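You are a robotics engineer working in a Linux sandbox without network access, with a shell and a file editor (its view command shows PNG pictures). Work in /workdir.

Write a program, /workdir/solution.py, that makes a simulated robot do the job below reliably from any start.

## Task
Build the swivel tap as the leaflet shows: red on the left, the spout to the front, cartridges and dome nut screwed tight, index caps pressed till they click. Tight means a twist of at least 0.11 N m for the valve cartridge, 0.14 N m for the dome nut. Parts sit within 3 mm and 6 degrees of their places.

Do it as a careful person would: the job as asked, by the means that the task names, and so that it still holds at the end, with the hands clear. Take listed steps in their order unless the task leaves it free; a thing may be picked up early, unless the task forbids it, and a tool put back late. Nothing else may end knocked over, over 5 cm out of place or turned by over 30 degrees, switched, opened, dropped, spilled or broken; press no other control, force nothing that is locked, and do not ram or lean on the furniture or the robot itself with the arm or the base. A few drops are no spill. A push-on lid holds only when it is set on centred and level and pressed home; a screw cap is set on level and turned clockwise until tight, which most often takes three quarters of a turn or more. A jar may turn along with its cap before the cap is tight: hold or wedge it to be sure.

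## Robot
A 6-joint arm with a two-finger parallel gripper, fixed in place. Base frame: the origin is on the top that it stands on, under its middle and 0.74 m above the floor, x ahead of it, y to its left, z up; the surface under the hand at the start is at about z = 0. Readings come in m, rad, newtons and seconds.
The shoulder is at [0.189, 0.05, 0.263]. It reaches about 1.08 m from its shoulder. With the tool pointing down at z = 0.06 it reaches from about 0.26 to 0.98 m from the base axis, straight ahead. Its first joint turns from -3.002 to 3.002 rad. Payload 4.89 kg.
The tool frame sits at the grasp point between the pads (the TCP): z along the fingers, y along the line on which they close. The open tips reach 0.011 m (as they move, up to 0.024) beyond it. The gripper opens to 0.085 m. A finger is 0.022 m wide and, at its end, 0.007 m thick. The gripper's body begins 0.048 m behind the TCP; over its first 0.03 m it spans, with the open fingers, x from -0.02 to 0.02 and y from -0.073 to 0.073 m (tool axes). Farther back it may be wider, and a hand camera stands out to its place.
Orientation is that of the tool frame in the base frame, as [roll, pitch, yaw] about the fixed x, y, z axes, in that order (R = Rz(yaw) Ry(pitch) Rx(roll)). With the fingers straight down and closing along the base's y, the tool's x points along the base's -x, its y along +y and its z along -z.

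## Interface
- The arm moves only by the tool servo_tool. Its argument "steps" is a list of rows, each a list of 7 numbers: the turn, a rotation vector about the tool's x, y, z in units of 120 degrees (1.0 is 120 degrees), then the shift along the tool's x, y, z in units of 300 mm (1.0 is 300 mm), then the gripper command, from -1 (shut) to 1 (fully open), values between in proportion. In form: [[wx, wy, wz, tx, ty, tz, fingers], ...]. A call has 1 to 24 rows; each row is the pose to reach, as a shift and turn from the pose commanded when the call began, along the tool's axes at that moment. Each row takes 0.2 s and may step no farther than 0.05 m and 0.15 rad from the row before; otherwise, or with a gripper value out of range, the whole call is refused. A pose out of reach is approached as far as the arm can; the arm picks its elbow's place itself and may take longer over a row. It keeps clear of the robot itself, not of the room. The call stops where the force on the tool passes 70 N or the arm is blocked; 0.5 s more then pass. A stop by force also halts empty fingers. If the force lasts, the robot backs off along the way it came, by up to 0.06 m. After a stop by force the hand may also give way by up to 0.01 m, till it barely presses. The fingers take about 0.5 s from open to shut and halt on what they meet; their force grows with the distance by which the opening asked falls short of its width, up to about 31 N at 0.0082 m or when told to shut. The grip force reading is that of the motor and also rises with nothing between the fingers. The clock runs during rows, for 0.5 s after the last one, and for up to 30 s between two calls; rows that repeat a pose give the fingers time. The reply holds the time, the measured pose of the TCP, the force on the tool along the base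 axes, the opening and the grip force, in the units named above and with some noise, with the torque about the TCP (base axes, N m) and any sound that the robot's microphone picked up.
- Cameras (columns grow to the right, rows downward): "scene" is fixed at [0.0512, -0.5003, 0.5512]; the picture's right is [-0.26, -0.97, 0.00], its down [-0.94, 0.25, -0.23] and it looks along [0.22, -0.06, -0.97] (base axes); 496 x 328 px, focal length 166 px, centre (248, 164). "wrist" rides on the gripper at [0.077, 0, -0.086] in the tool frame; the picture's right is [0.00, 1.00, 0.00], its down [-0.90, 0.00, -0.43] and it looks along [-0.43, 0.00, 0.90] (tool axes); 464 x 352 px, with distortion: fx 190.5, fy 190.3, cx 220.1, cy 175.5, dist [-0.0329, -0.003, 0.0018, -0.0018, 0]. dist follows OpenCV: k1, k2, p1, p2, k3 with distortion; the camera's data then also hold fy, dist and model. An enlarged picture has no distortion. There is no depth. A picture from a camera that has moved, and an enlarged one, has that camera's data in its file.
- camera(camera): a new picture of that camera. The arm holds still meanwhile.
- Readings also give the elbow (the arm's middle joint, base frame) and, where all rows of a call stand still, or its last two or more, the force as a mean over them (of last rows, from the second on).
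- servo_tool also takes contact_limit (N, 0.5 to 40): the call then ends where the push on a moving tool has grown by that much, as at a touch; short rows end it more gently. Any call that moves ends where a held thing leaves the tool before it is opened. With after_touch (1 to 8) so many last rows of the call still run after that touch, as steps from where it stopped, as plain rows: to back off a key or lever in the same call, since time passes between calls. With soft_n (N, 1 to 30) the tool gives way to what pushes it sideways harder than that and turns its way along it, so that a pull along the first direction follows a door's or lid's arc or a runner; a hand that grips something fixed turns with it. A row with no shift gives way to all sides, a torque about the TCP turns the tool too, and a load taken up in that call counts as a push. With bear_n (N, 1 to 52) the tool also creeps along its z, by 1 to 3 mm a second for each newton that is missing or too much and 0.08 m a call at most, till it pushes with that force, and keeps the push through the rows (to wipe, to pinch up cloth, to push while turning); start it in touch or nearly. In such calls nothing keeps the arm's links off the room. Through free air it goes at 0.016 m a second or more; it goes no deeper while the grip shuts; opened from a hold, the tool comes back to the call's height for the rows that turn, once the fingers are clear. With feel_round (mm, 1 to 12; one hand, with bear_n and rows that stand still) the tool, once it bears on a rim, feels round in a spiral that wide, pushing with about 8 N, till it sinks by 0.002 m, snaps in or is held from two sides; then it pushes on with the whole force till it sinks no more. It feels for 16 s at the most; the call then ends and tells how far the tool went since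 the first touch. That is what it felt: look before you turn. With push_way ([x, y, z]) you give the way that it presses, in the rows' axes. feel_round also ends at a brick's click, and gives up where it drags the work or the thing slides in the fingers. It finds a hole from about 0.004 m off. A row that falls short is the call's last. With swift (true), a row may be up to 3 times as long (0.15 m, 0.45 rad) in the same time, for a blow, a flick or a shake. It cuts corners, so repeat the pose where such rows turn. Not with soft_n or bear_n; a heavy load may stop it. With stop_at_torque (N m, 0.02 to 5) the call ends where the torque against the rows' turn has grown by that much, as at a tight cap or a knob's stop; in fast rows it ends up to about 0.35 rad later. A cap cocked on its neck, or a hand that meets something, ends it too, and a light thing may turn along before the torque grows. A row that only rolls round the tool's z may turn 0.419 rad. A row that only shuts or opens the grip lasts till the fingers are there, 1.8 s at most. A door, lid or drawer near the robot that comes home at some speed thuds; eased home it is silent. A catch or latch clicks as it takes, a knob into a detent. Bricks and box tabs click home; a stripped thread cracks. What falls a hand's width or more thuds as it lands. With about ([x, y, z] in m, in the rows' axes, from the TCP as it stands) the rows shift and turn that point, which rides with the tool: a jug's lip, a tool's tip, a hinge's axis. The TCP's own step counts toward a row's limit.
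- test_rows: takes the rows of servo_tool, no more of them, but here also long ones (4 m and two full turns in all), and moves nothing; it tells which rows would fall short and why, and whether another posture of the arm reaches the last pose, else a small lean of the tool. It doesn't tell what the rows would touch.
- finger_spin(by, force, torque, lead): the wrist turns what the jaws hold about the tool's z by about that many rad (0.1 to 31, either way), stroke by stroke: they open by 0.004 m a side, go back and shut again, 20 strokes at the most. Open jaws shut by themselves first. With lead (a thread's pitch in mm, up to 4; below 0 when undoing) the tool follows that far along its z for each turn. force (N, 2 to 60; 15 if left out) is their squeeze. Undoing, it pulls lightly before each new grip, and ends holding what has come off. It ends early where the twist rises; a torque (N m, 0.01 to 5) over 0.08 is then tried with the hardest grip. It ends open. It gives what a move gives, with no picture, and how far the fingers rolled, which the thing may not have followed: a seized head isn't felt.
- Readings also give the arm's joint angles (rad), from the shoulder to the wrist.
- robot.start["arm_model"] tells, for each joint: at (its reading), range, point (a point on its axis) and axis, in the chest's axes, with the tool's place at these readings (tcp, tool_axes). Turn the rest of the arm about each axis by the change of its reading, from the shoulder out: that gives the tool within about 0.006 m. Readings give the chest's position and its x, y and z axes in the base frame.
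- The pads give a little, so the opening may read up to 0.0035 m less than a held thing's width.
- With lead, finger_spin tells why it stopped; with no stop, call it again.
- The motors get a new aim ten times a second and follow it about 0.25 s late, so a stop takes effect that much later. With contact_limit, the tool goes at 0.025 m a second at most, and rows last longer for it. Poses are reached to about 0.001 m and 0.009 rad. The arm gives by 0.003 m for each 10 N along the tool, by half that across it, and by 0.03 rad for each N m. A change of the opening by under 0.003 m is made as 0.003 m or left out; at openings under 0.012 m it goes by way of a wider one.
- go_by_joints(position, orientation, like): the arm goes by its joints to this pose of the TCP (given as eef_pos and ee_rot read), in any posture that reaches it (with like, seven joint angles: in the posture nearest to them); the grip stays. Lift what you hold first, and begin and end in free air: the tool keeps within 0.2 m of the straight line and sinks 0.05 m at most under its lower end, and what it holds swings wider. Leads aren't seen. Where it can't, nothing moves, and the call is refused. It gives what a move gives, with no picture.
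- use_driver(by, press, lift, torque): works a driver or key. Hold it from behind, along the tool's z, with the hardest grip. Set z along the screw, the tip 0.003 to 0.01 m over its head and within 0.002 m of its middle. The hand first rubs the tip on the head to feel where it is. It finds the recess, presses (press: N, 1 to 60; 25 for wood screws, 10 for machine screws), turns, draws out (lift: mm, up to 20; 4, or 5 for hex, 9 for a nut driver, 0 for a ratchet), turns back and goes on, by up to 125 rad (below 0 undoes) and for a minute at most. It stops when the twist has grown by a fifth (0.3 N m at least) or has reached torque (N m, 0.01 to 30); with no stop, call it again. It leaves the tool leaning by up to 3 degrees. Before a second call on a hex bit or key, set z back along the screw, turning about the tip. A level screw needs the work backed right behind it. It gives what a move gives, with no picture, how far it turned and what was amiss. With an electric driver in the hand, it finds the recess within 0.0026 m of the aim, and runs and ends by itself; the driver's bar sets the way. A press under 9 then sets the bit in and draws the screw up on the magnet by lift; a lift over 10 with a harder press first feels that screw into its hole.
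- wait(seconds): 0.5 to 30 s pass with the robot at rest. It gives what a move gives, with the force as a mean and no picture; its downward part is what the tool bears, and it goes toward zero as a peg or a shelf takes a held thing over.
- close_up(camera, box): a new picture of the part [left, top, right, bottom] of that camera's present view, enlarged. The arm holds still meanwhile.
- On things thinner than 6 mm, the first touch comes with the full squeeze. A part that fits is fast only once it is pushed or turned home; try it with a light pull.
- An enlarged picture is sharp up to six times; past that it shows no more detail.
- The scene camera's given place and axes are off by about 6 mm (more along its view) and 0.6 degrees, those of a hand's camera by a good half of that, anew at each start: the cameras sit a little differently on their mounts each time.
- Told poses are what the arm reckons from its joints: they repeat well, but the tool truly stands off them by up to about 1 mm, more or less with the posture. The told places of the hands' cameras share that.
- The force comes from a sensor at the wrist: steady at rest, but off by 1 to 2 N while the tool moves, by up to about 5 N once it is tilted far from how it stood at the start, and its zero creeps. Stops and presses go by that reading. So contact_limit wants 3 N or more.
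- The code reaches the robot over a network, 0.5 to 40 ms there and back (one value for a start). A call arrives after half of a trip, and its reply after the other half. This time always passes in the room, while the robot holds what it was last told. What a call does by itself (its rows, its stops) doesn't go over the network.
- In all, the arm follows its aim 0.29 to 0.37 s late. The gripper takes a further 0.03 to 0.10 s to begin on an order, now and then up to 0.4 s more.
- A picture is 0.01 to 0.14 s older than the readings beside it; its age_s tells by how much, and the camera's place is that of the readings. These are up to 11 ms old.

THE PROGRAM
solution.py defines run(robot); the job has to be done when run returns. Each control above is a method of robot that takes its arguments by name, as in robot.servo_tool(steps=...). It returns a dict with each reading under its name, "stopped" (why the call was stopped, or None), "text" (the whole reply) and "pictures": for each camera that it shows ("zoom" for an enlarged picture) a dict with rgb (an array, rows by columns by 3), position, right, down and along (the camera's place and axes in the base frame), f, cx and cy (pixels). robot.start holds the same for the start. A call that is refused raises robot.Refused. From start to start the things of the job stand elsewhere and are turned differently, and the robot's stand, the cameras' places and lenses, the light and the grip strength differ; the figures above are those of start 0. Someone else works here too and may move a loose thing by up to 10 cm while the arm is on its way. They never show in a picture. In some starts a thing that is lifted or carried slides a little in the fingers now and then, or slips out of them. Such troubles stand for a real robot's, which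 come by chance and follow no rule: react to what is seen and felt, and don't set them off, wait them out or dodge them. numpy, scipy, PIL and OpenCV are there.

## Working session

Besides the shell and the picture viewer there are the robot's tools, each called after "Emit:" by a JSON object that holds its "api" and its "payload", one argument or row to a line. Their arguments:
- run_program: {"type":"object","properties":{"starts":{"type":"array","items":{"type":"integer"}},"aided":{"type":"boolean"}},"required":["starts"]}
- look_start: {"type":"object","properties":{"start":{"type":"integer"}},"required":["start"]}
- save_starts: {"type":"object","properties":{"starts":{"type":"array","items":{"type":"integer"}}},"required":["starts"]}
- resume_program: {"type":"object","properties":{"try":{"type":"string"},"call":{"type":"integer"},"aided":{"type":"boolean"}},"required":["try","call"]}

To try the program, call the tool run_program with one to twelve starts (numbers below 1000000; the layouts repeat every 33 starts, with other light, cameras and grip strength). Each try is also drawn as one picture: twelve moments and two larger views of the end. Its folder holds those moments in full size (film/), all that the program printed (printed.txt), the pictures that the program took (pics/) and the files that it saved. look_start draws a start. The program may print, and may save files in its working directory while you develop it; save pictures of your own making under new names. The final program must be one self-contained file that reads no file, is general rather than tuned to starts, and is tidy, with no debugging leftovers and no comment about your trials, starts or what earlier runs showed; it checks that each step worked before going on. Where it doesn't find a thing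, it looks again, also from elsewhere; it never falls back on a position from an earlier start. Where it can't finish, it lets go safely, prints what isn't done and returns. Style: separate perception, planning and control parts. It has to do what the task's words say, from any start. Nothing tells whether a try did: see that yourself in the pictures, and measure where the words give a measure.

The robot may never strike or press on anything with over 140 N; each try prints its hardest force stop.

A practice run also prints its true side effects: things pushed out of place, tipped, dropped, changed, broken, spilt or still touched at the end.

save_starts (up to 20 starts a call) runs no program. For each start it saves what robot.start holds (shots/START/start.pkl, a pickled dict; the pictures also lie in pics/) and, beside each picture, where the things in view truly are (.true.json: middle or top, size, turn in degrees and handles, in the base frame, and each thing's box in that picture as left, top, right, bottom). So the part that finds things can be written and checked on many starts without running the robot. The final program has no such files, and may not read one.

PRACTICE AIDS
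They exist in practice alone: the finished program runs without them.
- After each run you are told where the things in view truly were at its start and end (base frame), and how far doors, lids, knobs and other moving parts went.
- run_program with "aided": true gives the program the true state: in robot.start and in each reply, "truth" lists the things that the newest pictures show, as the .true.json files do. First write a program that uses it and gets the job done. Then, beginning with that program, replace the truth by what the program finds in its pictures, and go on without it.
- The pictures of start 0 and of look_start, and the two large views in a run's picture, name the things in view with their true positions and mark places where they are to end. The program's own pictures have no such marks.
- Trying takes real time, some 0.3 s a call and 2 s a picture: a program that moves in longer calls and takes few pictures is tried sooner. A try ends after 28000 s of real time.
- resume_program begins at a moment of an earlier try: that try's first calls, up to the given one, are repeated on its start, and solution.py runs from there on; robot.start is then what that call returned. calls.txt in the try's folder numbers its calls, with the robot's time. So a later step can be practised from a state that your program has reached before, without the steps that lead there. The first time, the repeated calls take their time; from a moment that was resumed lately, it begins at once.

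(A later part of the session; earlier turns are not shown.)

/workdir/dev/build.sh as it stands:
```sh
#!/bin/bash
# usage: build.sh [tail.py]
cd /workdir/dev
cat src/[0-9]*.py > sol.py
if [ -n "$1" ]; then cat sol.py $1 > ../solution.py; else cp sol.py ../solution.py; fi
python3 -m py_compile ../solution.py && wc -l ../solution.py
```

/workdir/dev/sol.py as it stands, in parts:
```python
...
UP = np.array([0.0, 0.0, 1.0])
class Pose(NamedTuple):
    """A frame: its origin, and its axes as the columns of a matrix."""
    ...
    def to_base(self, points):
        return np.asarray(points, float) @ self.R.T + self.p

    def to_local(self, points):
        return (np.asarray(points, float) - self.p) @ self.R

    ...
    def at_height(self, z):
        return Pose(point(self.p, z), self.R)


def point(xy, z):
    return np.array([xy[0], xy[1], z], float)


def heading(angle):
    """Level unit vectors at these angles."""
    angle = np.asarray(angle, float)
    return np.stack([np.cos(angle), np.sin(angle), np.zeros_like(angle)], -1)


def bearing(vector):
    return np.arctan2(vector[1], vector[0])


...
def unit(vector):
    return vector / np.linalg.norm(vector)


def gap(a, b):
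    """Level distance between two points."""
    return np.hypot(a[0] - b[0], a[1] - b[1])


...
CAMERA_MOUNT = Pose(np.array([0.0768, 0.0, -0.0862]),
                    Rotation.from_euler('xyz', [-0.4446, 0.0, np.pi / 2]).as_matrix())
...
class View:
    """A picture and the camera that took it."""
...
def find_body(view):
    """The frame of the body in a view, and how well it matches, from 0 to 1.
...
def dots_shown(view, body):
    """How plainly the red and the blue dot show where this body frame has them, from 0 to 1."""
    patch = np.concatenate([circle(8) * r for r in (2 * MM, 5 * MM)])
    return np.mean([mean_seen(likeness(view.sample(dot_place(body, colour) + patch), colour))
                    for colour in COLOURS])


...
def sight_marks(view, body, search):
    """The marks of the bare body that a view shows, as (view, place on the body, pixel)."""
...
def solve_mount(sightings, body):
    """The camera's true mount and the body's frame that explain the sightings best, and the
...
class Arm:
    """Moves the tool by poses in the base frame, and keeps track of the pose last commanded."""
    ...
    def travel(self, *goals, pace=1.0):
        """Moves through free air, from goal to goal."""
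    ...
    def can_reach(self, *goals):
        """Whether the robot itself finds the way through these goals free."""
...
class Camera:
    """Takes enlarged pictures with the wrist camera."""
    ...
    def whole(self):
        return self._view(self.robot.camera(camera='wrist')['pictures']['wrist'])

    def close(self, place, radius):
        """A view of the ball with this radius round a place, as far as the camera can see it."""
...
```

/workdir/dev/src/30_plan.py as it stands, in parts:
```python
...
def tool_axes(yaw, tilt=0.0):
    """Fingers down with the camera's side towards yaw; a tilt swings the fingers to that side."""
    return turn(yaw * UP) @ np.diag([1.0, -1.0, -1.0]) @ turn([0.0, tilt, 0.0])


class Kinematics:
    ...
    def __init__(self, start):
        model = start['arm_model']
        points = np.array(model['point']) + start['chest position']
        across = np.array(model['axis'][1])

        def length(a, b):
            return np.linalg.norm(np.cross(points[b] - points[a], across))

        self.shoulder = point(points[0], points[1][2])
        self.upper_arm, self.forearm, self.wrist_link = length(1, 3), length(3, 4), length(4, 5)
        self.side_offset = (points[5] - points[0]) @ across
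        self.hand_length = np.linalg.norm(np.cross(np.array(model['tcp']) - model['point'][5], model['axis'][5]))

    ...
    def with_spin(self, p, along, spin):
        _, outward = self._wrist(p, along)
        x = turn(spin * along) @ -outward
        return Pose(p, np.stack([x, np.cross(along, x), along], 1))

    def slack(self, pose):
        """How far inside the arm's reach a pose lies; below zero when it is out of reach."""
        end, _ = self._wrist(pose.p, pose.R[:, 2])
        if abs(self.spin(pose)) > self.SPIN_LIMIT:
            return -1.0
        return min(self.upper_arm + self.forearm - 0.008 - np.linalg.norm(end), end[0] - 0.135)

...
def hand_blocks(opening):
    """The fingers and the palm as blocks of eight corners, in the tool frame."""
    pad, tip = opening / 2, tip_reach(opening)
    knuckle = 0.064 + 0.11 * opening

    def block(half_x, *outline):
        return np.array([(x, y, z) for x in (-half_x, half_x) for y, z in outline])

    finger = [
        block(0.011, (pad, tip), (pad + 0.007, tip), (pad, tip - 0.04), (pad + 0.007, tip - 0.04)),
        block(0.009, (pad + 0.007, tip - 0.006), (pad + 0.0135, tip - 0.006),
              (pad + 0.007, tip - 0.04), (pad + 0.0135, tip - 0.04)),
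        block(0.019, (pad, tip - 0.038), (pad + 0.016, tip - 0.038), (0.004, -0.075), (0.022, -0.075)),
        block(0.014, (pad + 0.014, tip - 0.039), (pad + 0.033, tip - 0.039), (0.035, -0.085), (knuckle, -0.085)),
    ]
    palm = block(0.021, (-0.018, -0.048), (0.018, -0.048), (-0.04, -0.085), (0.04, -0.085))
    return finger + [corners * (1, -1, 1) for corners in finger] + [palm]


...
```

View /workdir/tmp/a.png

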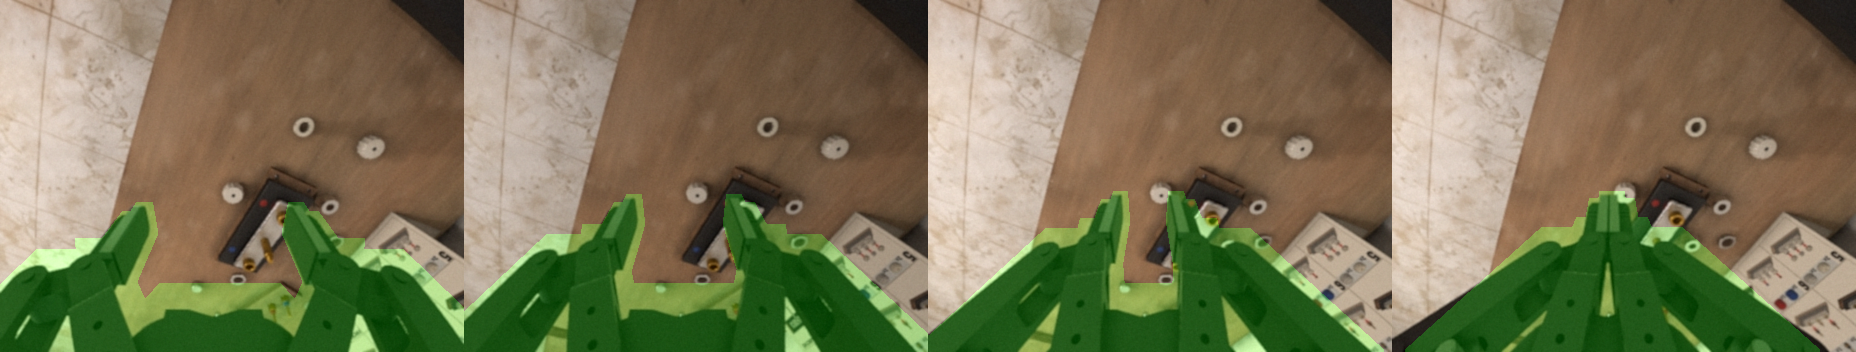

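```bash
cd /workdir/dev/src
python3 - <<'E'
import re
s=open('30_plan.py').read()
s=s.replace("self.upper_arm, self.forearm, self.wrist_link = length(1, 3), length(3, 4), length(4, 5)",
"self.upper_arm, self.forearm = length(1, 3), length(3, 4)\n        self.wrist_link = abs((points[6] - points[5]) @ model['axis'][5])")
s=s.replace("block(0.021, (-0.018, -0.048)","block(0.02, (-0.018, -0.048)")
open('30_plan.py','w').write(s)
E
cat > 32_choose.py <<'E'
YAWS = np.radians(np.arange(0, 360, 10))
LINE_OF_SIGHT = unit(np.array([-0.14, 0.0, 1.0]))    # the middle of what the fingers leave free


def viewpoints(kinematics, now, place, distance):
    """Tool poses that show a place from about straight above, the best first."""
    spin = kinematics.spin(now)
    ranked = []
    for tilt in np.radians([8, 0, 18, -10, 28, -20, 40, -32]):
        for yaw in YAWS:
            R = tool_axes(yaw, tilt)
            pose = Pose(place - R @ (CAMERA_MOUNT.p + distance * LINE_OF_SIGHT), R)
            if kinematics.slack(pose) > 0.01:
                ranked.append((abs(tilt - np.radians(8)) + 0.05 * abs(kinematics.spin(pose) - spin)
                               + 0.2 * np.linalg.norm(pose.p - now.p), pose))
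    return [pose for _, pose in sorted(ranked, key=lambda entry: entry[0])]


E
cat > /workdir/dev/collect.py <<'E'
import pickle, time
class Rec:
    def __init__(s,r): s._r=r; s.pics=[]; s.truth=r.start.get('truth'); s.tag=''; s.start=r.start; s.Refused=r.Refused; s.all={}; s.note(r.start)
    def note(s,rep):
        for t in rep.get('truth',[]): s.all[(t['name'],tuple(t['centre']))]=t
    def __getattr__(s,n):
        f=getattr(s._r,n)
        def g(**k):
            rep=f(**k); s.note(rep)
            if 'opening' in rep: s.w=rep['opening']
            for c,p in rep.get('pictures',{}).items():
                if n in('camera','close_up'): s.pics.append({**p,'tag':s.tag,'w':s.w})
            return rep
        return g
def run(robot):
    robot=Rec(robot); arm=Arm(robot); cam=Camera(robot,arm); kin=arm.kinematics; out={}
    try:
        body,m=find_body(View(robot.start['pictures']['scene']))
        def go(poses,z=0.22):
            for k,pose in enumerate(poses[:30]):
                h=max(z,pose.p[2]); goals=[arm.aim.at_height(max(h,arm.aim.p[2])),pose.at_height(h),pose]
                if kin.slack(goals[0])<0: goals=goals[1:]
                if arm.can_reach(*goals): arm.travel(*goals); return pose
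                print('refused',k,robot.tag,np.round(pose.p,3),round(kin.slack(pose),3))
            print('NO POSE',robot.tag)
        robot.tag='body'; go(viewpoints(kin,arm.aim,point(body.p,0.05),0.36),0.32)
        v=cam.close(point(body.p,0.05),0.15); body,m=find_body(v); print('body',body.p,m,dots_shown(v,body))
        V=[]; robot.tag='cal'
        for spin,x,z in[(-2.4,0,0.26),(-2.0,-0.05,0.18),(-0.8,0.05,0.18),(0.4,0,0.26),(1.0,-0.05,0.18),(2.4,0.05,0.18)]:
            p=body.to_base([x,-0.02,z]); arm.travel(kin.with_spin(p,-UP,spin)); V.append(cam.close(body.to_base([0,-0.02,0.06]),0.085))
        for search in(0.012,0.003):
            S=[s for v in V for s in sight_marks(v,body,search)]
            cam.mount,body,err=solve_mount(S,body)
            print(len(S),np.round((cam.mount.p-CAMERA_MOUNT.p)*1e3,2),np.round(Rotation.from_matrix(cam.mount.R@CAMERA_MOUNT.R.T).as_rotvec()*1e3,1),np.round(body.p*1e3,2),round(np.degrees(bearing(body.R[:,0])),2),round(err*1e3,3))
        out['body']=tuple(body); out['mount']=tuple(cam.mount)
        robot.tag='survey'
        for x,y in[(0,-0.11),(-0.3,-0.11),(-0.3,0.11),(0,0.11),(0.3,0.11),(0.3,-0.11)]:
            pl=body.to_base([x,y,0]); go(viewpoints(kin,arm.aim,pl,0.42),0.31); cam.close(pl,0.2); cam.whole()
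        T=list(robot.all.values()); out['truth']=T; print([t['name'] for t in T])
        T=sorted([t for t in T if t['name'] in('swivel spout','fluted handle','bearing ring','valve shroud','valve cartridge','index cap','dome nut','base ring')],key=lambda t:body.to_local(t['centre'])[0],reverse=True)
        for i,t in enumerate(T):
            pl=np.array(t['centre']); robot.tag='look '+t['name']
            if t['name']=='swivel spout':
                c=np.mean([u['centre'] for u in T if u['name']=='valve cartridge'],0); d=heading(np.radians(t['yaw']-90))*0.062
                pl=min(pl+d,pl-d,key=lambda q:abs(gap(q,c)-0.1075))
            if go(viewpoints(kin,arm.aim,pl,0.28)) is None: continue
            cam.close(pl,0.14); robot.pics[-1]['at']=pl
            robot.tag='hover '+t['name']; C=[]
            for tilt in np.radians([0,15,-15,30,-30]):
                for yaw in np.roll(YAWS,7*i):
                    pose=Pose(point(pl,0.19),tool_axes(yaw,tilt))
                    if kin.slack(pose)>0.003 and body.to_local(pose.to_base(CAMERA_MOUNT.p))[1]<0.22: C.append(pose)
            if go(C,0.2) is None: continue
            cam.close(pl,0.05); robot.pics[-1]['at']=pl
        robot.tag='base'; robot.camera(camera='scene')
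    finally:
        out['pics']=robot.pics; pickle.dump(out,open('d.pkl','wb'))
E
cd /workdir; dev/build.sh collect.py
```

```text
812 ../solution.py
```

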